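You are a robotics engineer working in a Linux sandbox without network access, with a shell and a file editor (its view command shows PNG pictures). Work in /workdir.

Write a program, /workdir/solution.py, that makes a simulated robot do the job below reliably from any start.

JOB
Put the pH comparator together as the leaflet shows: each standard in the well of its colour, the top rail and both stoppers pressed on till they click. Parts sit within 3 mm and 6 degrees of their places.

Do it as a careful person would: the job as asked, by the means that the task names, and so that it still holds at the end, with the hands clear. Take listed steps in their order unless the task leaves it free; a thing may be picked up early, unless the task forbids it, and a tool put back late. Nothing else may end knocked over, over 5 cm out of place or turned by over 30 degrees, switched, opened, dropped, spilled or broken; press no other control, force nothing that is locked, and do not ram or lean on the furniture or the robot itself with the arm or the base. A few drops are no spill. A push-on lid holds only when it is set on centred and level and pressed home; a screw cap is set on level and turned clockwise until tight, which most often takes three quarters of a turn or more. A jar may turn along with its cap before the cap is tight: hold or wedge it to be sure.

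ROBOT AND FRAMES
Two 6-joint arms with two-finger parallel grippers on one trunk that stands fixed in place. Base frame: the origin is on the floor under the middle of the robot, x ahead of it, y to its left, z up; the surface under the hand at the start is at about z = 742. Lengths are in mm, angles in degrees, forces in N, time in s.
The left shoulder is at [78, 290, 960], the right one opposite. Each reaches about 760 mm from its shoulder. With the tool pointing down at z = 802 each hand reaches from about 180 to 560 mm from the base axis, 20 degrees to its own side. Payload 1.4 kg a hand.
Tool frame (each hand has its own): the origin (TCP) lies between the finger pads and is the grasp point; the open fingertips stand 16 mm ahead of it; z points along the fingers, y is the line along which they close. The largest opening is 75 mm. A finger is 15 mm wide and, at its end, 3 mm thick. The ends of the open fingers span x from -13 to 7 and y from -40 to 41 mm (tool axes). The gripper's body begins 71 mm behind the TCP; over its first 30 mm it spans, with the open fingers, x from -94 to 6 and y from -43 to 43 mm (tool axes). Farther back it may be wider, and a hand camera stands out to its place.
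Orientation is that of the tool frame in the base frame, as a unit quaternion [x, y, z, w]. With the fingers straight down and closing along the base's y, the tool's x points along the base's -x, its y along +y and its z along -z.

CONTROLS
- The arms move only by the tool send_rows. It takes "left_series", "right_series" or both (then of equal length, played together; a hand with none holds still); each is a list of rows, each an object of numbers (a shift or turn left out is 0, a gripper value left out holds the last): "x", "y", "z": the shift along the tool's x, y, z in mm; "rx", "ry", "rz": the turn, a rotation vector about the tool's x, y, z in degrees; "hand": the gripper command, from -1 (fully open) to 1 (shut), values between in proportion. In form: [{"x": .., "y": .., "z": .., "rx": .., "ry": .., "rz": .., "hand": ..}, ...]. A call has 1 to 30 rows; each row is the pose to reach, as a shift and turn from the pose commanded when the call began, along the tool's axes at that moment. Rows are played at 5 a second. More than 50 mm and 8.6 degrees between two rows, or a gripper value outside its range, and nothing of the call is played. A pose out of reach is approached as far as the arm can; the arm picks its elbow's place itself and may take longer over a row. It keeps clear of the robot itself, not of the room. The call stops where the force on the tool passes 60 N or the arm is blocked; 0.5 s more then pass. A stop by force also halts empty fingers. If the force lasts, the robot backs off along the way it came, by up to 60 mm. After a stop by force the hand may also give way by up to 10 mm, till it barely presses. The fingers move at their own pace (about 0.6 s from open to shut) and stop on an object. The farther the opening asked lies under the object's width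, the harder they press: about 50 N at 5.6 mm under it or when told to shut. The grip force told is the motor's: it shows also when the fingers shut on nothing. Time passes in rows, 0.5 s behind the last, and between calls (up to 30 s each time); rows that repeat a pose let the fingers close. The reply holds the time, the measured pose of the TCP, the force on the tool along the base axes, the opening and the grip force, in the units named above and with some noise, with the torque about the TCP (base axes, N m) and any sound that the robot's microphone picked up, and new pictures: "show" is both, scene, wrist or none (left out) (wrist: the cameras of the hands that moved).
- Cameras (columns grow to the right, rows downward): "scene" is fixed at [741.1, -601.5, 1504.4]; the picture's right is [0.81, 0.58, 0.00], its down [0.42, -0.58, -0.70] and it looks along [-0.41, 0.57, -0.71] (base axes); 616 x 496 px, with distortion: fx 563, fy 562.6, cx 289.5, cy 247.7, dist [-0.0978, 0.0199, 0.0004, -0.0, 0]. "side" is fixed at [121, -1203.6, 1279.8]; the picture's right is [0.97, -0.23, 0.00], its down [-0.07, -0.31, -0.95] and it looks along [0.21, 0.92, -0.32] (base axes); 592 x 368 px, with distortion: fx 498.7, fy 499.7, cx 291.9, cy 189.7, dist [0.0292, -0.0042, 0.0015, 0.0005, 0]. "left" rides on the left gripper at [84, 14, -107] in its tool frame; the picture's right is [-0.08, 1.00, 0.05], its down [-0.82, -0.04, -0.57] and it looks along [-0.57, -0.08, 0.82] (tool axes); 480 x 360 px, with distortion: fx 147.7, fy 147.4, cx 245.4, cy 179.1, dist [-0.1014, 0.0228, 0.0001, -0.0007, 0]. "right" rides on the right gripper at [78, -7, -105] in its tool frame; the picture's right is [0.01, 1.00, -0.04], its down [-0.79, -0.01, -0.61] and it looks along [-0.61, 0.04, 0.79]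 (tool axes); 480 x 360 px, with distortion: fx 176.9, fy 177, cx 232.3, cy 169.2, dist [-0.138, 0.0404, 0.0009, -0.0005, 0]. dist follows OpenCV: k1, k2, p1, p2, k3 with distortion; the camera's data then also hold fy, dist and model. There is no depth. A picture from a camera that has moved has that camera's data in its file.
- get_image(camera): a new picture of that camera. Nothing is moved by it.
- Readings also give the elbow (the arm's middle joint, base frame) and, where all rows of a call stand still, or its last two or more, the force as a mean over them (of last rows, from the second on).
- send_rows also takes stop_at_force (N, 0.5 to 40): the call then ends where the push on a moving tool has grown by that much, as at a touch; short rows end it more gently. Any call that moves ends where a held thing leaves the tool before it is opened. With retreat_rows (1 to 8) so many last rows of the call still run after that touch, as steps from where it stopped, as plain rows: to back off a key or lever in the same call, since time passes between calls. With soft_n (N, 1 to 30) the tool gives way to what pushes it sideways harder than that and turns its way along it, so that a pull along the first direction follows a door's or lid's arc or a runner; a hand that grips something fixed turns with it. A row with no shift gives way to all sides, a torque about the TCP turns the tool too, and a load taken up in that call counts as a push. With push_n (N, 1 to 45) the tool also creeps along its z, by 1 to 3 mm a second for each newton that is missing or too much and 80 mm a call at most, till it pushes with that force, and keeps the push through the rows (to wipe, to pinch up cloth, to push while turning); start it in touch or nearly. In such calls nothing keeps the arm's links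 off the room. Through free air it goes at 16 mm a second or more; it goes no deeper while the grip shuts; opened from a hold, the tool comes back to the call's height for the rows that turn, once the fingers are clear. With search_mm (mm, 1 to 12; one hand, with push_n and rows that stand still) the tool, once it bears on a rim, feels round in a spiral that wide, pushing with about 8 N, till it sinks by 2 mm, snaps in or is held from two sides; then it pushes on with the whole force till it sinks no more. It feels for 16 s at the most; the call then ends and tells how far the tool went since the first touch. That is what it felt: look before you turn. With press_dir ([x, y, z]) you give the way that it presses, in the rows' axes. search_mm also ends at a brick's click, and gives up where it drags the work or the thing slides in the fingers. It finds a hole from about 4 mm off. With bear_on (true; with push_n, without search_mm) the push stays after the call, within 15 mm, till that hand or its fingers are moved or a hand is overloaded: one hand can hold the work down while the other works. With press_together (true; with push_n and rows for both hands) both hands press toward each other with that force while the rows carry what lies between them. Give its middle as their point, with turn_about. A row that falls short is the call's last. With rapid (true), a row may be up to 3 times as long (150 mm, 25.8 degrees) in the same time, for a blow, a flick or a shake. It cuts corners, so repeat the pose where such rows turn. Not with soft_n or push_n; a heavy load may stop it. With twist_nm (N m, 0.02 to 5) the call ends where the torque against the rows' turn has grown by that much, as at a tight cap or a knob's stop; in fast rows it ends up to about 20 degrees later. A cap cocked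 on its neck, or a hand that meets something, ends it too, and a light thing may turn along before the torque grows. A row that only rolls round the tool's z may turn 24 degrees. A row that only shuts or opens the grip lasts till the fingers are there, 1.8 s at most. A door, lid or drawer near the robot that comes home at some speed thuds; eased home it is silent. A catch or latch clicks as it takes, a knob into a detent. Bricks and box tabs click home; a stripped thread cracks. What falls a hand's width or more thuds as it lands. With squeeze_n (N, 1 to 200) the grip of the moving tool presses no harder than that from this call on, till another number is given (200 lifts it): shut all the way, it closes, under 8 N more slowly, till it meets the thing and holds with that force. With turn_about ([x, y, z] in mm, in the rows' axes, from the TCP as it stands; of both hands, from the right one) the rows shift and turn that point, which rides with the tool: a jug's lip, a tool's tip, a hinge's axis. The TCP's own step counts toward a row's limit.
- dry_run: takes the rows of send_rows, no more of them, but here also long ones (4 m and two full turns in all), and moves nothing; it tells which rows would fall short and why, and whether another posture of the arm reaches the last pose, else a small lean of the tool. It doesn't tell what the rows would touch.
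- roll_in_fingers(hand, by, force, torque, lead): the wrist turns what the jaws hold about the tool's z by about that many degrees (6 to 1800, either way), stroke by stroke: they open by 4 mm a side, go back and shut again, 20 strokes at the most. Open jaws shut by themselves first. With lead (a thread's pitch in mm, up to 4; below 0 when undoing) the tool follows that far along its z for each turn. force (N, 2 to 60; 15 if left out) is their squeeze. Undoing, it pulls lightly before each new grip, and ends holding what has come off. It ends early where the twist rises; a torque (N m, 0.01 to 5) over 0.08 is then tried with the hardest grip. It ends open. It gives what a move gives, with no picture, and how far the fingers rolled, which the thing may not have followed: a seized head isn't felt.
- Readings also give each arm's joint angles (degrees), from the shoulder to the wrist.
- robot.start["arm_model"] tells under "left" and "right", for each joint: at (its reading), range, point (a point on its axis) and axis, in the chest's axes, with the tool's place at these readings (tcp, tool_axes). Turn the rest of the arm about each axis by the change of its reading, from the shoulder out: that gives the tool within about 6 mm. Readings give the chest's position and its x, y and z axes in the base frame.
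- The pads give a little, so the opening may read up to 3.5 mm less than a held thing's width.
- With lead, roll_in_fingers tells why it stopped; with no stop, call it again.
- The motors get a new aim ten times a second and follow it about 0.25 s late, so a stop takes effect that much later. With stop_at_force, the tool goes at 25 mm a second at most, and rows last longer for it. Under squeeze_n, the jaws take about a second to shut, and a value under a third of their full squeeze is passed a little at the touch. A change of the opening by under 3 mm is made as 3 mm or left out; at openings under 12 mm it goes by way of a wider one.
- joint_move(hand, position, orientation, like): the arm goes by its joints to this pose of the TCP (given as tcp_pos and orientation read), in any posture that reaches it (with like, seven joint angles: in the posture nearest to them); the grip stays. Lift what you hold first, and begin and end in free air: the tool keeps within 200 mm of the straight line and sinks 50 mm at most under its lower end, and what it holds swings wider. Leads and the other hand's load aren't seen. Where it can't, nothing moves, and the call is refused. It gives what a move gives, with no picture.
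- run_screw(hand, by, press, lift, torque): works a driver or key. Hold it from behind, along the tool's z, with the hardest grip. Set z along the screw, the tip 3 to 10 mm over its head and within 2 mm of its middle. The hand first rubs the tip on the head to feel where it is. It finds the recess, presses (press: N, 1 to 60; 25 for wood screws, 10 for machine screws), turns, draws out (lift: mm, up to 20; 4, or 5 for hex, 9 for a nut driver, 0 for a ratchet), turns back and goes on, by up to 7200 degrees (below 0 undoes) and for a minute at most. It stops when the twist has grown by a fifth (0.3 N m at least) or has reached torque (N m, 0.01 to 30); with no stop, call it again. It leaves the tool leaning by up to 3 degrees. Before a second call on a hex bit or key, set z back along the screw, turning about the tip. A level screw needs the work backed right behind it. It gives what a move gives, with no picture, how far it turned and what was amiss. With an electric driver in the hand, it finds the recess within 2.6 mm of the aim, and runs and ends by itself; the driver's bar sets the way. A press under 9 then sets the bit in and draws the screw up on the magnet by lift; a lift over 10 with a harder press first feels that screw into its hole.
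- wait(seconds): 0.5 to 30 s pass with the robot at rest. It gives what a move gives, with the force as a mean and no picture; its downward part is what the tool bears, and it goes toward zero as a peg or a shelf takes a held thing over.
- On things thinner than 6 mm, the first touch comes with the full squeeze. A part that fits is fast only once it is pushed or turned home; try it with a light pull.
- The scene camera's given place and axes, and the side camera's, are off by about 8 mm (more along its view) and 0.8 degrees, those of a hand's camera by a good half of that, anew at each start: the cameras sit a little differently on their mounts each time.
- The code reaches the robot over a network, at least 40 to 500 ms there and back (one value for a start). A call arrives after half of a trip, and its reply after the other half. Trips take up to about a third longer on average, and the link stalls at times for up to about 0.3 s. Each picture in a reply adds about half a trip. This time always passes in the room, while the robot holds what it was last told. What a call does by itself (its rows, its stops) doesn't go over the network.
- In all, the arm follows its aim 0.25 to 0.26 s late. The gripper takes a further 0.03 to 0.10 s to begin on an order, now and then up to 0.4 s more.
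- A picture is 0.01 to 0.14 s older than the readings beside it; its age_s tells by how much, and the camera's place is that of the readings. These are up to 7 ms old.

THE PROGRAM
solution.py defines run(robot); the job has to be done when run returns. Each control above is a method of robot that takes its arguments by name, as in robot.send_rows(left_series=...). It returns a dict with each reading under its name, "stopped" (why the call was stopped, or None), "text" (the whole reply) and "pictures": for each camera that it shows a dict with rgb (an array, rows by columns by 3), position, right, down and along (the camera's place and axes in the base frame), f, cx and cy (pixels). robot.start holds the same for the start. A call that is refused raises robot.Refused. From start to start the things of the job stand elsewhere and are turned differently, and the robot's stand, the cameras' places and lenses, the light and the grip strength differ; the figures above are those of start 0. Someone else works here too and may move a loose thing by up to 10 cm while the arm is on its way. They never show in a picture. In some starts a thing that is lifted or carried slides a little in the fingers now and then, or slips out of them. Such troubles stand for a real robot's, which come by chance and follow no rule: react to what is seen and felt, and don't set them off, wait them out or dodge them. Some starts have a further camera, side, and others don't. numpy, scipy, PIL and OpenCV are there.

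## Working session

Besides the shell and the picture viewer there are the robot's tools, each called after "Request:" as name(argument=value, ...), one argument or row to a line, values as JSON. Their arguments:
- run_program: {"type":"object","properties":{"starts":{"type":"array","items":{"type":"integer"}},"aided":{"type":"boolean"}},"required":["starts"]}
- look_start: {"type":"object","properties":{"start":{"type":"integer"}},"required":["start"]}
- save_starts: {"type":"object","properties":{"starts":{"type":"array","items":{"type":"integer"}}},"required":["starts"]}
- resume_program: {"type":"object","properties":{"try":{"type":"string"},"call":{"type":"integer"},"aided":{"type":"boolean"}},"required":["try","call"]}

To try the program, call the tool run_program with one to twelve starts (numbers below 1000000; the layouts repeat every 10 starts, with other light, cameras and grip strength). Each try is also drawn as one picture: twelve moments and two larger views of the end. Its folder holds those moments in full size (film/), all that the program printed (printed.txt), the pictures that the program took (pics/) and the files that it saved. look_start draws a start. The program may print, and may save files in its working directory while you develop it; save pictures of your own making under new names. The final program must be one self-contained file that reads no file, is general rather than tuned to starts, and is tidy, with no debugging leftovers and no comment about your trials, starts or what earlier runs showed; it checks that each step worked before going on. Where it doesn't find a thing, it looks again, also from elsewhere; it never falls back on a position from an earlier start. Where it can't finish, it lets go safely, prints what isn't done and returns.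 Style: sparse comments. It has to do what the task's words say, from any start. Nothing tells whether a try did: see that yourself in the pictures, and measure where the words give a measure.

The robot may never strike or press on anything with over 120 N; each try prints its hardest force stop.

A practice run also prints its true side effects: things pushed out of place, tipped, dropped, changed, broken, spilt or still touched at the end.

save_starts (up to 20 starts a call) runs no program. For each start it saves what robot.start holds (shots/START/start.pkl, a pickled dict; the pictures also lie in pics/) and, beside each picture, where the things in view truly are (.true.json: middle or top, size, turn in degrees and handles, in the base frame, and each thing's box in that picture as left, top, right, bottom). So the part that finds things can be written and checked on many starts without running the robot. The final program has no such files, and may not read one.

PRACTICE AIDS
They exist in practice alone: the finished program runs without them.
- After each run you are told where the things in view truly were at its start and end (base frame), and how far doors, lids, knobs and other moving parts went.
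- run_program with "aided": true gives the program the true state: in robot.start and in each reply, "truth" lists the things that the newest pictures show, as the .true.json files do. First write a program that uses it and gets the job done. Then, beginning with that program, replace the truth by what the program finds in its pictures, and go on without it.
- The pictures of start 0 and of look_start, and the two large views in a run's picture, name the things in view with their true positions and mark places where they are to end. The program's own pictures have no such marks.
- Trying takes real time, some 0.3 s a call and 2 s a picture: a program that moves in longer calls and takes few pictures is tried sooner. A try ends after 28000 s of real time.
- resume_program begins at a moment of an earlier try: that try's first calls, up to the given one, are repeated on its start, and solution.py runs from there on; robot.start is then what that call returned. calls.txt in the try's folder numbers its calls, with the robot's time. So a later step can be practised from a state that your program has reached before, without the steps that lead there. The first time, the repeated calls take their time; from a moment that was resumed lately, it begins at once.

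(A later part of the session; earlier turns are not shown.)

View /workdir/runs/036_start49/film.png

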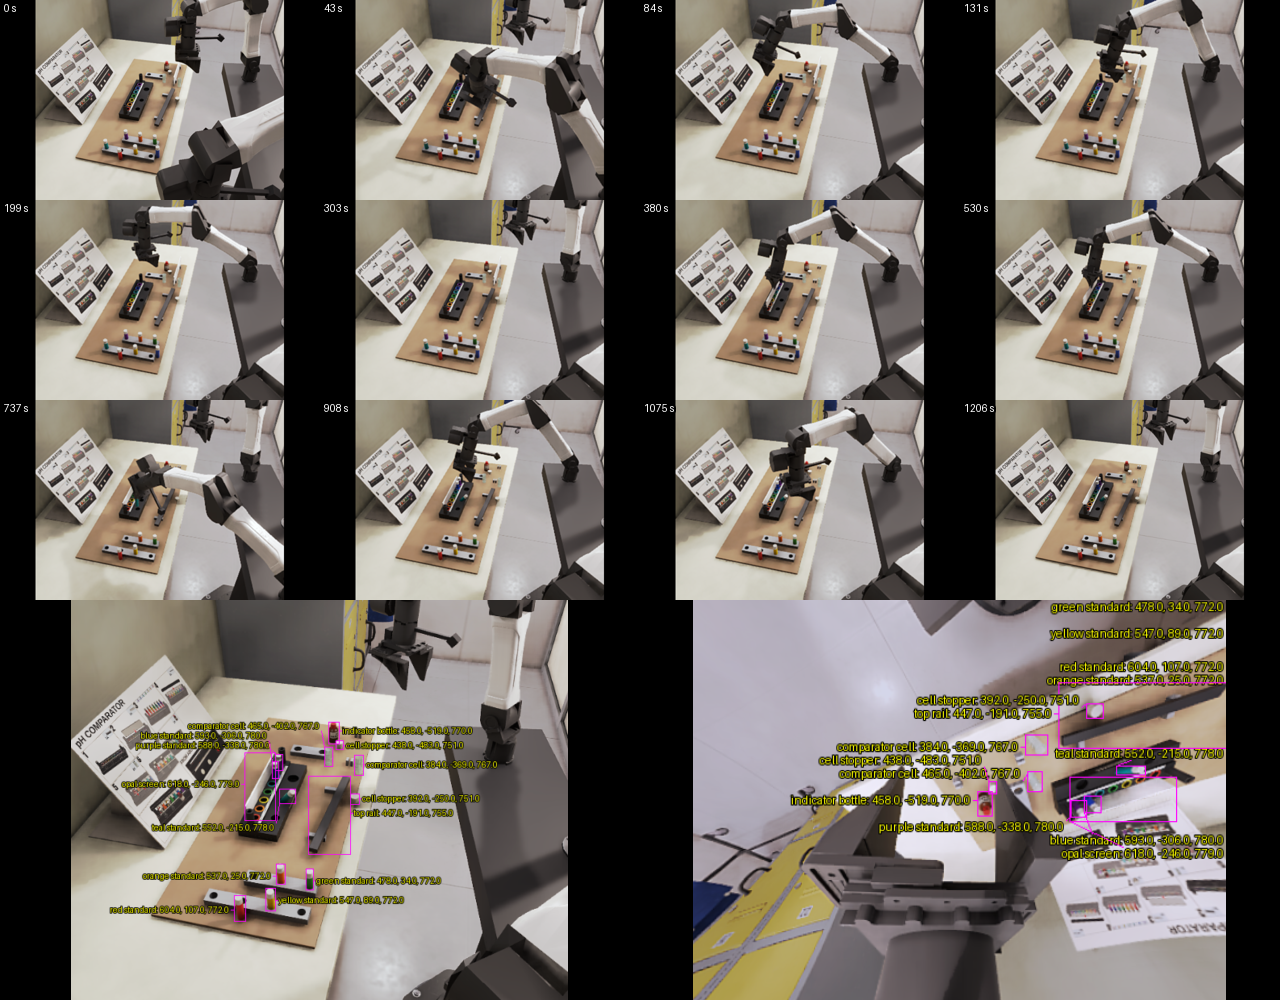

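```bash
cd /workdir && cat src/f_job.py
```

```text
# ---------------------------------------------------------------- the job

# The parts in the leaflet's order: name, where its foot ends, and the height of the opening it enters.
STEPS = ([("opal screen", (15.45, 0, 7.5), 25.5)]
         + [(name + " standard", (0, ring[1], 7.5), 26) for name, ring in zip(HUES, RINGS)]
         + [("top rail", (0, 0, 57.5), 66.4)]
         + [(name + " cell", (-40.3, y, 7.5), 20) for name, y in (("middle", 14.9), ("outer", 74.8))]
         + [(name + " stopper", (-40.3, y, 49), 55.8) for name, y in (("middle", 14.9), ("outer", 74.8))]
         + [("indicator bottle", (-40.3, -67.4, 7.5), 20)])


# Where to aim, try by try, when a part doesn't go in: along the way that the hand leans, and across it.
AIMS = [(0, 0), (-0.9, 0.3), (0.1, -0.9), (0.1, 0.9), (1.2, 0), (-2.1, 0), (-0.4, -1.8), (-0.4, 1.8), (2.6, 0), (0, 0), (-3.4, 0)]
BENCH = (-290, -560), (148, 480)
AROUND = (0, 0), (70, 80), (70, -80), (-70, -80), (-70, 80)
# The share of its edges that a part must show to count as seen in its seat.
PROOF = {"screen": 0.38, "standard": 0.38, "rail": 0.31, "cell": 0.235, "stopper": 0.38, "bottle": 0.3}


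class Attempt:
    """One try at getting the held part into a spot, guided by a picture taken just over it."""

    def __init__(self, arm, spot, entry, view):
        self.arm, self.part, self.spot, self.entry, self.view = arm, arm.held, spot, entry, view
        self.leaning = spot.depth > 0 and not self.part.round and tilt(entry) > 1

    def miss(self):
        """Where the part's feet are, from where they are to end."""
        T = inv(self.spot.T) @ nudged(self.arm.tool, self.view.error) @ self.view.grip
        return apply(T, self.part.feet) - apply(self.entry, self.part.feet)

    def tool(self, P):
        """The tool pose that has the part at the opening, moved by P."""
        return nudged(self.spot.T @ pose(self.spot.depth * UP) @ P @ self.entry @ inv(self.view.grip), -self.view.error)

    def poise(self, T, tolerance):
        # A stopper that has dipped into its cell would draw the cell up with it.
        self.arm.settle(T, apply(self.view.grip, self.part.feet), tolerance, 7, 5 if self.part.kind == "stopper" else np.inf)
        print('at', self.miss()[:2 - self.part.round].ravel().round(1), end=' ')  # DBG

    def lower(self, height, enough):
        """Lower the part toward a height. True if it gets under enough."""
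        arm, start, drop = self.arm, self.arm.tool, self.miss()[:, 2].mean() - height
        for more in (0, 2, 4):
            if arm.snapped or more and (self.miss()[:, 2].max() < enough or arm.force[2] > 3):
                break
            arm.move(shifted(start, -(drop + more) * UP), pace=3)
        print('then', self.miss()[:2 - self.part.round].ravel().round(1), round(self.spot.depth), arm.force, end=' ')  # DBG
        return self.miss()[:, 2].max() < enough + 1.5 * self.leaning

    def thread(self, aside, farther):
        """Rub one corner of the screen into the slot, slide it to the slot's end and swing the other one in."""
        arm, depth, inward = self.arm, self.spot.depth, 3.5 + farther
        end = np.sign(self.spot.T[:3, 1] @ (apply(arm.tool, -170 * UP) - self.spot.T[:3, 3]))
        corner = np.array([0, end * self.part.length, 0])

        def tool(x, y, z, lean, dip):
            return self.tool(pose(corner + (x, -end * y, z), about(1, lean) @ about(0, -end * dip)) @ pose(-corner))

        first, last, lean = 0.9 + aside, -6.5, min(0, tilt(self.entry) - 7)
        if not self.leaning and arm.room(tool(last, inward, -4, lean, 2.2)) < 4:
            first, last, lean = -1.4 + aside, 4, 7
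        if tilt(self.entry) > 16:
            self.poise(tool(first, farther / 4, 3, 0, 0), 0.9)
            arm.move(tool(first, 0, -2.5, 0, 0), tool(last, 0, -3, 0, -0.7), tool(-1.5, 0, -3.5, 0, -0.7), pace=2)
            print('rub', self.miss().ravel().round(1), end=' ')  # DBG
            return (abs(self.miss()).max(0) < (1.4, 1.8, depth + 1.5)).all()
        self.poise(tool(first, inward, 3, lean, 2.2), 1.1)
        arm.move(tool(first, inward, -2.5, lean, 2.2), tool(last, inward, -4, lean, 2.2), tool(0, inward, self.leaning - 5, 0, 2.2), pace=2)
        print('way', round(lean), self.miss().ravel().round(1), end=' ')  # DBG
        for pull in (4, 8):
            if self.miss()[:, 2].min() < depth - 1.5 < self.miss()[:, 2].max():
                arm.move(tool(0, farther - pull, self.leaning - 5, 0, 2.2), tool(0, farther - pull, -7, 0, -pull / 8), tool(0, farther, -7, 0, 0), pace=2)
                print('pull', self.miss().ravel().round(1), end=' ')  # DBG
        return self.miss()[:, 2].max() < depth - 1.5

    def enter(self, along, across):
        """Aim off the middle by so much along and across the hand's heading and go down. True if the part is in."""
        depth, T = self.spot.depth, self.tool(pose(3 * UP))
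        if self.part.kind == "screen" and self.spot is self.part.seat:
            inside = self.thread(across, -2.5 * along)
        else:
            along -= 0.9 if self.part.round else 0.3
            self.poise(shifted(T, along * np.cross(T[:3, 1], UP) + across * T[:3, 1] * [1, 1, 0]), 0.8 if depth else 2)
            if not depth:
                return self.lower(-1.5, 0.5) or self.miss()[:, 2].min() < 7
            if self.leaning:
                return self.lower(depth - 2, depth - 0.7) and abs(self.miss()[:, :2]).max() < 1.4
            inside = self.lower(depth - 5.5, depth - 2.5)
        return inside and (self.leaning or self.lower(-3, 2) or self.miss()[:, 2].mean() < max(depth / 2, 5.5))


class Job:
    def __init__(self, robot):
        self.robot = robot
        self.arms = [Arm(robot, side) for side in ("left", "right")]
        self.parts = [Thing(name, *SHAPES[name.split()[-1]]) for name, _, _ in STEPS]
        self.block = BLOCK.at(pose())
        self.block.spread = np.diag([0.3, 0.3, 0.1]) ** 2
        for part, (_, foot, mouth) in zip(self.parts, STEPS):
            leans = pose(R=about(1, -np.arange(0, 1 if part.round else 28, 3)))
            part.seat = Spot(self.block, pose(foot), mouth - foot[2], leans[:, None] @ turns(part))
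            part.merit, part.refuted, part.lost = 0, [], False
        self.active, self.seated, self.silent = None, [], []

    def others(self, part=None):
        return [RACKS, self.block] + [p for p in self.parts if p is not part and p.T is not None]

    def look(self, arm):
        if self.block.distance(arm.tool[:3, 3]) < 70 and len(arm.sightings) > 8:
            self.block.spread = np.diag([2, 2, 0.7]) ** 2
        view = arm.look(self.block, self.others()[2:])
        for part in self.seated:
            part.T = part.seat.T
        return view

    def use(self, arm):
        if self.active is not arm:
            if self.active:
                self.active.rise()
                self.active.park()
            self.active = arm
            if arm:
                arm.park()

    def view_from(self, choices):
        """A picture from the cheapest of the (cost, arm, tool pose) choices that can be reached."""
        for _, arm, T in sorted(choices, key=lambda choice: choice[0])[:20:5]:
            try:
                self.use(arm)
                arm.travel(arm.above(T, SAFE_Z), None if arm.held else 75)
                return self.look(arm)
            except Setback as setback:
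                print(setback)
        raise Trouble("no hand gets to where it can look")

    # -- finding things

    def find_block(self):
        """The kit's rough place in the base frame, from a fixed camera or else from a hand's first picture."""
        first = self.robot.start["pictures"]
        for camera in [camera for camera in ("scene", "side", "left", "right") if camera in first]:
            pictures = first if camera in ("left", "right") else self.robot.get_image(camera=camera)["pictures"]
            view = View(pictures[camera])
            rings = find_rings(view, (520, 0, 772), 480, range(-40, 41, 2))
            if rings:
                X = view.on_plane(np.array(list(rings.values())), 772)
                step, middle = np.polyfit(np.array(list(rings)) - 3, X, 1)
                return pose(middle - 26 * UP, about(2, heading(step) - 90))
        raise Trouble("no camera shows the block")

    def calibrate(self, arm):
        """Look at the block from postures as unlike each other as can be."""
        self.use(arm)
        T, eye, _ = arm.viewpoints(RINGS[3] - [15, 0, 0], (170, 200, 240, 280), (-25, 0, 25), (-25, 0, 25))
        far = norm(eye - RINGS[3], axis=1)
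        keep = (far < max(330, far.min() + 90)) & (T[:, 2, 3] > SAFE_Z + 40)
        T, far = T[keep], far[keep]
        q = arm.joints_for(T) * [2, 1, 0.7, 1, 1.5, 0.7]
        novelty = -far - 4 * abs(q[:, 5])
        taken, views = [], []
        while len(arm.sightings) < 8:
            if len(taken) == 16:
                raise Trouble(f"the {arm.side} hand's camera can't make out the block")
            taken.append(novelty.argmax())
            try:
                arm.move(T[taken[-1]])
                views.append(self.look(arm))
            except Setback:
                arm.sync()
            novelty = np.min([norm(q - q[k], axis=1) for k in taken], axis=0) - 0.15 * far - 999 * (arm.room(T) < 4)
        return [view for view in views if view.support]

    def scan(self, targets, height):
        """Pictures of the targets, each from the arm that gets nearest over it."""
        shots = {arm: [] for arm in sorted(self.arms, key=lambda arm: arm is not self.active)}
        for target in np.array(targets, float):
            choices = []
            for arm in shots:
                T, eye, angles = arm.viewpoints(target, (height,))
                cost = norm(eye[:, :2] - target[:2], axis=1) + abs(angles[:, 0]) + 4 * abs(angles[:, 2] - 10)
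                choices += [(c + 60 * (arm is not self.active), arm, t) for c, t in zip(cost, T)]
            if choices:
                shots[min(choices, key=lambda choice: choice[0])[1]].append(choices)
        return [self.view_from(choices) for each in shots.values() for choices in each]

    def recognise(self, views, lo, hi, fallen, least):
        """Give poses to the parts that have none, where the views show them between two corners with the least merit."""
        xs, ys = np.arange(max(lo[0], BENCH[0][0]), min(hi[0], BENCH[1][0])), np.arange(lo[1], hi[1])
        for kind in ("rail", "screen", "bottle", "standard", "stopper", "cell"):
            wanted = [p for p in self.parts if p.kind == kind and p.T is None]
            for merit, T, near in candidates(wanted[0], views, self.others(), xs, ys, fallen or kind == "stopper") if wanted else ():
                if wanted and merit > least + 0.1 * (not wanted[0].round) and is_free(wanted[0].at(T), self.others()):
                    part = wanted.pop(0)
                    part.hue, part.T, part.merit = colour(near, part.at(T), 0.65 * part.height, self.others())[0], T, merit
        sort_standards([p for p in self.parts if p.kind == "standard" and p not in self.seated])

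    def survey(self, height):
        return self.scan([(x, y, 20) for k, y in enumerate(range(-420, 400, 125)) for x in (30, -90, -200)[::(-1) ** k]], height)

    def prepare(self):
        for arm in self.arms:
            arm.park()
        kit = self.find_block()
        views = []
        for arm in self.arms:
            arm.kit = kit
            views += self.calibrate(arm)
        self.recognise(views + self.survey(235), *BENCH, False, 0.15)
        for part in self.parts:
            if part.T is None:
                self.search(part)

    def search(self, part):
        """Find a part anew, first near its last place and then everywhere."""
        views, looked, sweeps, least = [], [], [(205, 0.15), (260, 0.12), (230, 0.09)], None
        while part.T is not None or sweeps:
            if part.T is None:
                height, least = sweeps.pop(0)
                views += self.survey(height)
                self.recognise(views, *BENCH, True, least)
            elif len(looked) < 3 and all(norm(part.middle - place) > 110 for place in looked):
                looked.append(part.middle)
                (x, y, _), part.T = part.middle, None
                views += self.scan([(np.clip(x + dx, -210, 90), y + dy, 20) for dx, dy in AROUND], 235)
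                self.recognise(views, *(BENCH if least else ((x - 230, y - 260), (x + 230, y + 260))), True, least or 0.28)
            else:
                break
        if part.T is None:
            raise Trouble(f"the {part.name} is nowhere to be seen")
        print('found', part.middle.round(), round(tilt(part.T)), round(heading(part.T[:3, 1]) - 90))  # DBG

    def face_block(self, eye):
        """A picture of the block from about that point of its frame; failing that, from higher up."""
        for rise in (0, 70, 140):
            choices = []
            for arm in [arm for arm in self.arms if arm.held] or self.arms:
                T, eyes, angles = arm.viewpoints(apply(self.block.T, (0, eye[1] / 2, 45)), range(150, 301, 25), sides=(-15, 0, 15))
                cost = norm(eyes - apply(self.block.T, eye) - rise * UP, axis=1) + abs(angles[:, 2] - 10)
                choices += [(c + 40 * (arm is not self.active), arm, t) for c, t in zip(cost, T)]
            view = self.view_from(choices)
            if view.support:
                return view
        raise Trouble("the block can't be made out")

    # -- carrying

    def confirm(self, part, view):
        """Update a loose part's pose from a close view. False if it doesn't show there."""
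        doubt = (3, 3, 0, 0, 0, 3) if part.round else (3, 0.2, 0.3, 0, 0, 1)
        guesses = [((x, y, 0, 0, 0, 0), doubt, 0.05 * bool(x or y)) for x in (-6, 0, 6) for y in (0, -6, 6)[:1 + 2 * part.round]]
        T, support = refit(part, [view], self.others(part), pose(part.middle, about(2, heading(part.T[:3, 1]) - 90)), guesses)
        print('check', offset(T, part.T)[[0, 1, 5]].round(1), round(support, 2), round(view.support, 2), end=' ')  # DBG
        moved = norm(apply(T, part.feet) - apply(part.T, part.feet), axis=1).max()
        part.T = T
        return support > min(0.22, 0.55 * part.merit) + 0.015 * moved and (part.round or moved < 4)

    def pick(self, arm, part, T, gap):
        self.use(arm)
        arm.grip = inv(T) @ part.T
        over = arm.above(shifted(T, 35 * UP), OVER_Z)
        arm.travel(over, gap)
        arm.settle(over, [TIP], 2)
        view = self.look(arm)
        if not self.confirm(part, view):
            raise Setback("it isn't where it was")
        T = nudged(part.T @ inv(arm.grip), -view.error)
        arm.move(shifted(T, 20 * UP), pace=15)
        if not arm.settle(T, [TIP], 1.3, 7):
            raise Setback("the fingers don't get down round it")
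        arm.fingers(0)
        if not arm.clasps(part):
            arm.fingers(gap)
            raise Setback("it wasn't between the fingers")
        part.refuted.clear()
        # The pads centre and align the part; what the hand is off along them stays.
        off = offset(inv(nudged(arm.tool, view.error)) @ part.T @ inv(arm.grip), pose())
        print('gap', arm.gap, 'off', off[:3].round(1))  # DBG
        arm.held, arm.grip = part, nudged(pose(), off * [1, 0, 1, 0, 1, 0]) @ arm.grip
        arm.shift(30 * UP, 8)

    def in_hand(self, arm):
        """A picture that tells where the block is and how the part sits between the fingers."""
        part, view = arm.held, self.look(arm)
        guesses = [((0, y, 0, 0, 0, 0), (0.5, 1, 0.5, 0.7, 0.5, 0.5), 0.02 * abs(y)) for y in (0, -1.5, 1.5)]
        guesses += [((*-slide * view.tool[2, :3], 0, 0, 0), (1, 1, 1, 0.7, 0.5, 0.5), 0.08) for slide in (2.5, 5) if part.round]
        slide = slid_by(view, part.at(view.tool @ arm.grip)) if part.kind == "standard" else 0
        guesses += [((*-slide * arm.grip[:3, 2], 0, 0, 0), (1, 1, 1, 0.7, 0.5, 0.5), 0)] * bool(slide > 2.5)
        T, support = refit(part.at(view.tool @ arm.grip), [view], self.others(part), view.tool, guesses)
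        view.grip = inv(view.tool) @ T
        print('\n  in hand', offset(view.grip @ inv(arm.grip), pose()).round(1), round(support, 2), round(view.support, 2), end=' ')  # DBG
        return view

    def line_up(self, arm, spot):
        """Bring the held part over a spot, following the block if that was moved. Returns the entry to use."""
        for _ in range(3):
            holds = inv(arm.grip) @ pose(grid((0, -2, 2), (0,), (0, -2)).T)
            costs, entries = landings(arm, arm.held, spot, holds, self.others(arm.held))
            if costs.min() == np.inf:
                break
            entry = entries[np.isfinite(costs).argmax()]
            print('  lean', round(tilt(entry)), end=' ')  # DBG
            planned, T = spot.T, spot.T @ entry @ inv(arm.grip)
            arm.travel(shifted(T, spot.over * UP))
            arm.settle(shifted(T, spot.over * UP), apply(arm.grip, arm.held.feet), 2)
            view = self.look(arm)
            if spot.base is RACKS or view.support and norm(offset(spot.T, planned)) < 8:
                arm.move(shifted(T, (spot.depth + 14) * UP), pace=10)
                return entry
            self.face_block((-100, 0, 220))
            if not arm.held:
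                break
        raise Setback("it can't be lined up with its place")

    def regrip(self, arm, entry):
        """Stand the screen on the wells between loosened fingers, so that it is held level at a known height."""
        part, goal = arm.held, self.block.T @ pose(RINGS[3] - (2, 0, 0)) @ entry
        T = goal @ inv(arm.grip)
        arm.move(shifted(T, 25 * UP), shifted(T, -UP), pace=4)
        arm.held = None
        arm.fingers(13)
        arm.move(T, pace=2)
        arm.fingers(0)
        if not arm.clasps(part):
            raise Setback("it got away from the fingers")
        arm.held, arm.grip = part, nudged(pose(), offset(inv(arm.tool) @ T, pose()) * [1, 0, 1, 0, 1, 0]) @ arm.grip
        print('regrip', offset(inv(arm.tool) @ T, pose()).round(1), end=' ')  # DBG
        arm.shift(14 * UP, 8)
        arm.move(shifted(part.seat.T @ entry @ inv(arm.grip), (part.seat.depth + 14) * UP), pace=8)

    def put(self, arm, spot):
        """Set the held part into a spot and let go."""
        part, entry = arm.held, self.line_up(arm, spot)
        for k, (along, across) in enumerate(AIMS):
            view = self.in_hand(arm)
            attempt = Attempt(arm, spot, entry, view)
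            if abs(attempt.miss()[:, :2]).max() > 15 or not (view.support or spot.base is RACKS):
                raise Setback("its place is no longer under it")
            if attempt.enter(along, across) or arm.snapped:
                break
            # A touch well over the opening shows that the part has slid in the fingers.
            early = attempt.miss()[:, 2].min() - spot.depth
            arm.shift((14 - min(early, 0)) * UP, 8)
            if part.kind == "screen":
                if spot is part.seat and (early > 3.5 or k in (3, 7)):
                    self.regrip(arm, entry)
            elif early > 3:
                arm.grip = shifted(view.grip, -min(early - 1, 15) * view.tool[2, :3])
        else:
            raise Setback("it won't go in")
        print('\n  released, block', offset(self.block.T, pose())[[0, 1, 5]].round(1))  # DBG
        arm.held, part.T = None, spot.T @ spot.rest
        # A part let go askew needs room to fall level past the lower finger.
        askew = abs(arm.tool[2, 1]) > 0.25
        gaps = arm.gap + np.array([13] * bool(part.round or askew) + [20, 26, 32] * bool(askew and not part.round))
        gaps = [gap for gap in gaps if clearance(apply(arm.tool, hand_points(arm, gap)), self.others(part)) > 3]
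        arm.fingers(arm.gap + 7 + tilt(entry) / 6 if attempt.leaning else max(gaps, default=arm.gap + 7))
        if attempt.leaning and not arm.snapped:
            arm.shift(spot.T[:3, 0] * (3 - entry[0, 2] * (part.height - 8)), 2)
        elif askew:
            arm.shift(-18 * arm.tool[:3, 2], 3)
        arm.rise()

    def set_down(self, arm):
        """Set the held part down as it is, on a free part of the board."""
        part, things = arm.held, self.others(arm.held)
        for place in open_places(things, 20, 30):
            T = pose(place + (arm.hang(arm.tool) + 1) * UP, arm.tool[:3, :3])
            X = np.r_[apply(T @ arm.grip, part.edges(1000 * UP)[:, :3]), apply(T, hand_points(arm, arm.gap + 12))]
            if arm.room(T) > 3 and clearance(X, things) > 0:
                arm.travel(T)
                break
        arm.held = None
        arm.fingers(arm.gap + 12)

    def carry(self, part):
        """Take a part to its seat or a stage nearer; one that won't go in is set aside to be taken anew."""
        cost, target, arm, T, gap = route(self.arms, part, part.seat, self.others(part))
        part.refuted.append(part.T)
        if cost == np.inf:
            return self.shove(part)
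        print(part.name, arm.side, round(180 - tilt(T)), round(cost), 'relay' * (target is not part.seat), end=' ')  # DBG
        self.pick(arm, part, T, gap)
        for spot in [target, *standing_spots(part, self.block, self.others(part)), *lying_spots(part, self.others(part)), target]:
            try:
                self.put(arm, spot)
                return self.search(part) if spot.base is RACKS else None
            except Setback as setback:
                print('!!', setback)  # DBG
                if not arm.held:
                    raise
        self.set_down(arm)
        raise Setback("it had to be set down on the board")

    # -- pressing and pushing

    def poke(self, point, things, shifts=()):
        """Bring shut fingertips to a point given in the block's frame."""
        planned = self.block.T
        arm, T = best_poke(self.arms, apply(planned, point), things, shifts)
        self.use(arm)
        arm.travel(shifted(T, 22 * UP), 0)
        view = self.look(arm)
        if not view.support or norm(offset(self.block.T, planned)) > 8:
            raise Setback("the block isn't where it was")
        arm.settle(nudged(self.block.T @ inv(planned) @ T, -view.error), [TIP], 1.2, 9)
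        return arm

    def press(self, part, y, lift, force):
        """Press on a part that sits lift over its seat."""
        arm = self.poke(apply(part.seat.local, (0, y, part.height + lift + 4)), self.others())
        arm.shunned.append(arm.q)
        arm.shift(-6 * UP, 3)
        arm.press(TIP, force)
        arm.rise()

    def push(self, part, way, length):
        """Push a part in a level direction with the fingertips."""
        corners, stroke = apply(part.T, part.corners), (length + 5) * way
        point = part.middle - way * (np.ptp(corners @ way) / 2 + 9)
        point[2] = corners[:, 2].min() + 6 if part.round else corners[:, 2].max() - 6
        passed = [thing.at(shifted(thing.T, -k * stroke)) for thing in self.others(part) for k in (0, 0.33, 0.67, 1)]
        arm = self.poke(apply(inv(self.block.T), point), [part, *passed], [stroke])
        arm.shift(stroke, 1.5 + length / 20)
        arm.shift(-10 * way, 4)
        arm.rise()

    def shove(self, part):
        """Slide a part out from beside whatever keeps the fingers off it."""
        things = self.others(part)
        ends = np.outer((0.15, 0.85), UP) * part.height if part.round else part.feet + 0.75 * part.height * UP
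        core = apply(part.T, np.linspace(*ends, 25))
        room = min(part.radius, *(thing.distance(core).min() for thing in things)) - 2
        ways = about(2, heading(part.T[:3, 1]) + np.arange(0, 360, {"screen": 180, "rail": 90}.get(part.kind, 30)))[:, :, 0]
        pushes = []
        for length, way in itertools.product((30, 45, 60, 75), ways):
            swept, moved = core + np.linspace(0, length + 12, 20)[:, None, None] * way, part.at(shifted(part.T, length * way))
            if all(thing.distance(swept).min() > room for thing in things) and moved.middle[0] > min(part.middle[0], -200):
                cost = length if easy_to_take(self.arms, moved, things) else 100 + norm(moved.middle - MIDDLE)
                pushes.append((cost, length, way))
        for _, length, way in sorted(pushes, key=lambda push: push[0]):
            try:
                self.push(part, way, length + 8)
                return self.search(part)
            except Setback as setback:
                print(f"{part.name}: {setback}")
        raise Setback("no hand can take it from there")

    def seat_fit(self, part, views):
        """The pose in which a part is seen in its seat or just over it, or None."""
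        levels = np.linspace(0, part.seat.depth, int(part.seat.depth / 4) + 2)
        doubt = (0.2, 0.2, 1, 0, 0, 0) if part.round else (0.2, 2, 1, 0.5, 0, 0)
        guesses = [((0, 0, (a + b) / 2, np.degrees((b - a) / 2 / part.length), 0, 0), doubt, 0.03 * bool(a or b))
                   for a, b in (zip(levels, levels) if part.round else itertools.product(levels, levels))]
        T, support = refit(part.at(part.seat.T), views, self.others(part), part.seat.T, guesses)
        if part.kind == "rail":
            support -= max(0, blemishes(part.at(T), views, self.others(part))[0] - 0.35)
        print('  lifts', apply(inv(part.seat.T) @ T, part.feet)[:, 2].round(1), round(support, 2), round(views[-1].support, 2))  # DBG
        return T if support > PROOF[part.kind] else None

    def secure(self, part):
        """See that a part sits right in its seat, help it down if not, and press it till it clicks if it is meant to."""
        y, clicks, presses = part.seat.local[1, 3], part.kind in ("rail", "stopper"), 0
        for k in range(9):
            if clicks and any(arm.snapped for arm in self.arms):
                return self.seated.append(part)
            T = self.seat_fit(part, [self.look(self.active)]) if part.round and not k else None
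            if T is None or T[2, 3] > part.seat.T[2, 3] + 2.5:
                views = [self.face_block(eye) for eye in ((-110, y - 50, 230), (-110, y + 50, 180))]
                T = self.seat_fit(part, views)
            if T is None:
                self.recheck(y, views)
                raise Setback("it isn't in its place")
            part.T, lifts = T, apply(inv(part.seat.T) @ T, part.feet)[:, 2]
            end = np.sign(lifts[1] - lifts[0])
            if lifts.max() < 3 and (not clicks or presses == 5):
                self.silent += [part] * clicks
                return self.seated.append(part)
            try:
                if part.kind == "screen" and lifts.max() > part.seat.depth - 4 > lifts.min():
                    self.push(part, -end * part.seat.T[:3, 1], 9 + k)
                elif clicks and lifts.max() < 4.5:
                    self.press(part, (0, 0.6, -0.6)[k % 3] * part.feet[1, 1], lifts.max(), 56)
                    presses += 1
                elif k < 2:
                    self.press(part, 0.5 * end * part.feet[1, 1], lifts.max(), 8)
                else:
                    return
            except Setback as setback:
                print(f"{part.name}: {setback}")

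    def recheck(self, y, views):
        """Strike off the loose parts near y that no longer show in their seats."""
        loose = "cell" if any(part.kind == "rail" for part in self.seated) else "standard"
        for part in [part for part in self.seated if part.kind == loose and abs(part.seat.local[1, 3] - y) < 35]:
            if self.seat_fit(part, views) is None:
                self.seated.remove(part)
                part.lost = True

    def advance(self, part):
        """One go at a part: find it if need be, carry it and see to its seat."""
        if part.lost or part.T is None:
            self.search(part)
        part.lost = False
        for step in self.carry, self.secure:
            try:
                if step == self.carry or norm((part.T - part.seat.T)[:2, 3]) < 8:
                    step(part)
            except Setback as setback:
                print(f"{part.name}: {setback}")
                self.active.shunned.append(self.active.q)
                part.lost = True

    def assemble(self):
        goes = []
        while len(self.seated) < len(self.parts):
            part = next(part for part in self.parts if part not in self.seated)
            if goes.count(part) == 12:
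                raise Trouble(f"the {part.name} couldn't be put in")
            if [part] != goes[-1:]:
                for arm in self.arms:
                    arm.snapped, arm.shunned = False, []
            goes.append(part)
            self.advance(part)
            if part in self.seated:
                part.T = part.seat.T

    def inspect(self):
        """The parts that are not seen in their seats. The screen is hidden by now, and the cells show by their stoppers."""
        views = [self.face_block((-150, y, 170)) for y in (-90, 0, 90)]
        fits = {part: self.seat_fit(part, views) for part in self.seated if part.kind not in ("screen", "cell")}
        return [part for part, T in fits.items() if T is None or part.kind != "standard" and T[2, 3] > part.seat.T[2, 3] + 3]

    def withdraw(self):
        if self.active and self.active.held:
            self.set_down(self.active)
        self.use(None)


def run(robot):
    job, unsure = Job(robot), []
    DEV['job'] = job  # DBG
    try:
        job.prepare()
        job.assemble()
        unsure = job.inspect()
    except Trouble as trouble:
        print(f"Stopped: {trouble}.")
    try:
        job.withdraw()
    except Trouble as trouble:
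        print(f"The hands may not be clear: {trouble}.")
    undone = [part.name for part in job.parts if part in unsure + job.silent or part not in job.seated]
    print("Not in place: " + ", ".join(undone) if undone else "The comparator is put together.")
    DEV['summary'] = ' '.join(undone[:2]) or 'DONE'  # DBG
```

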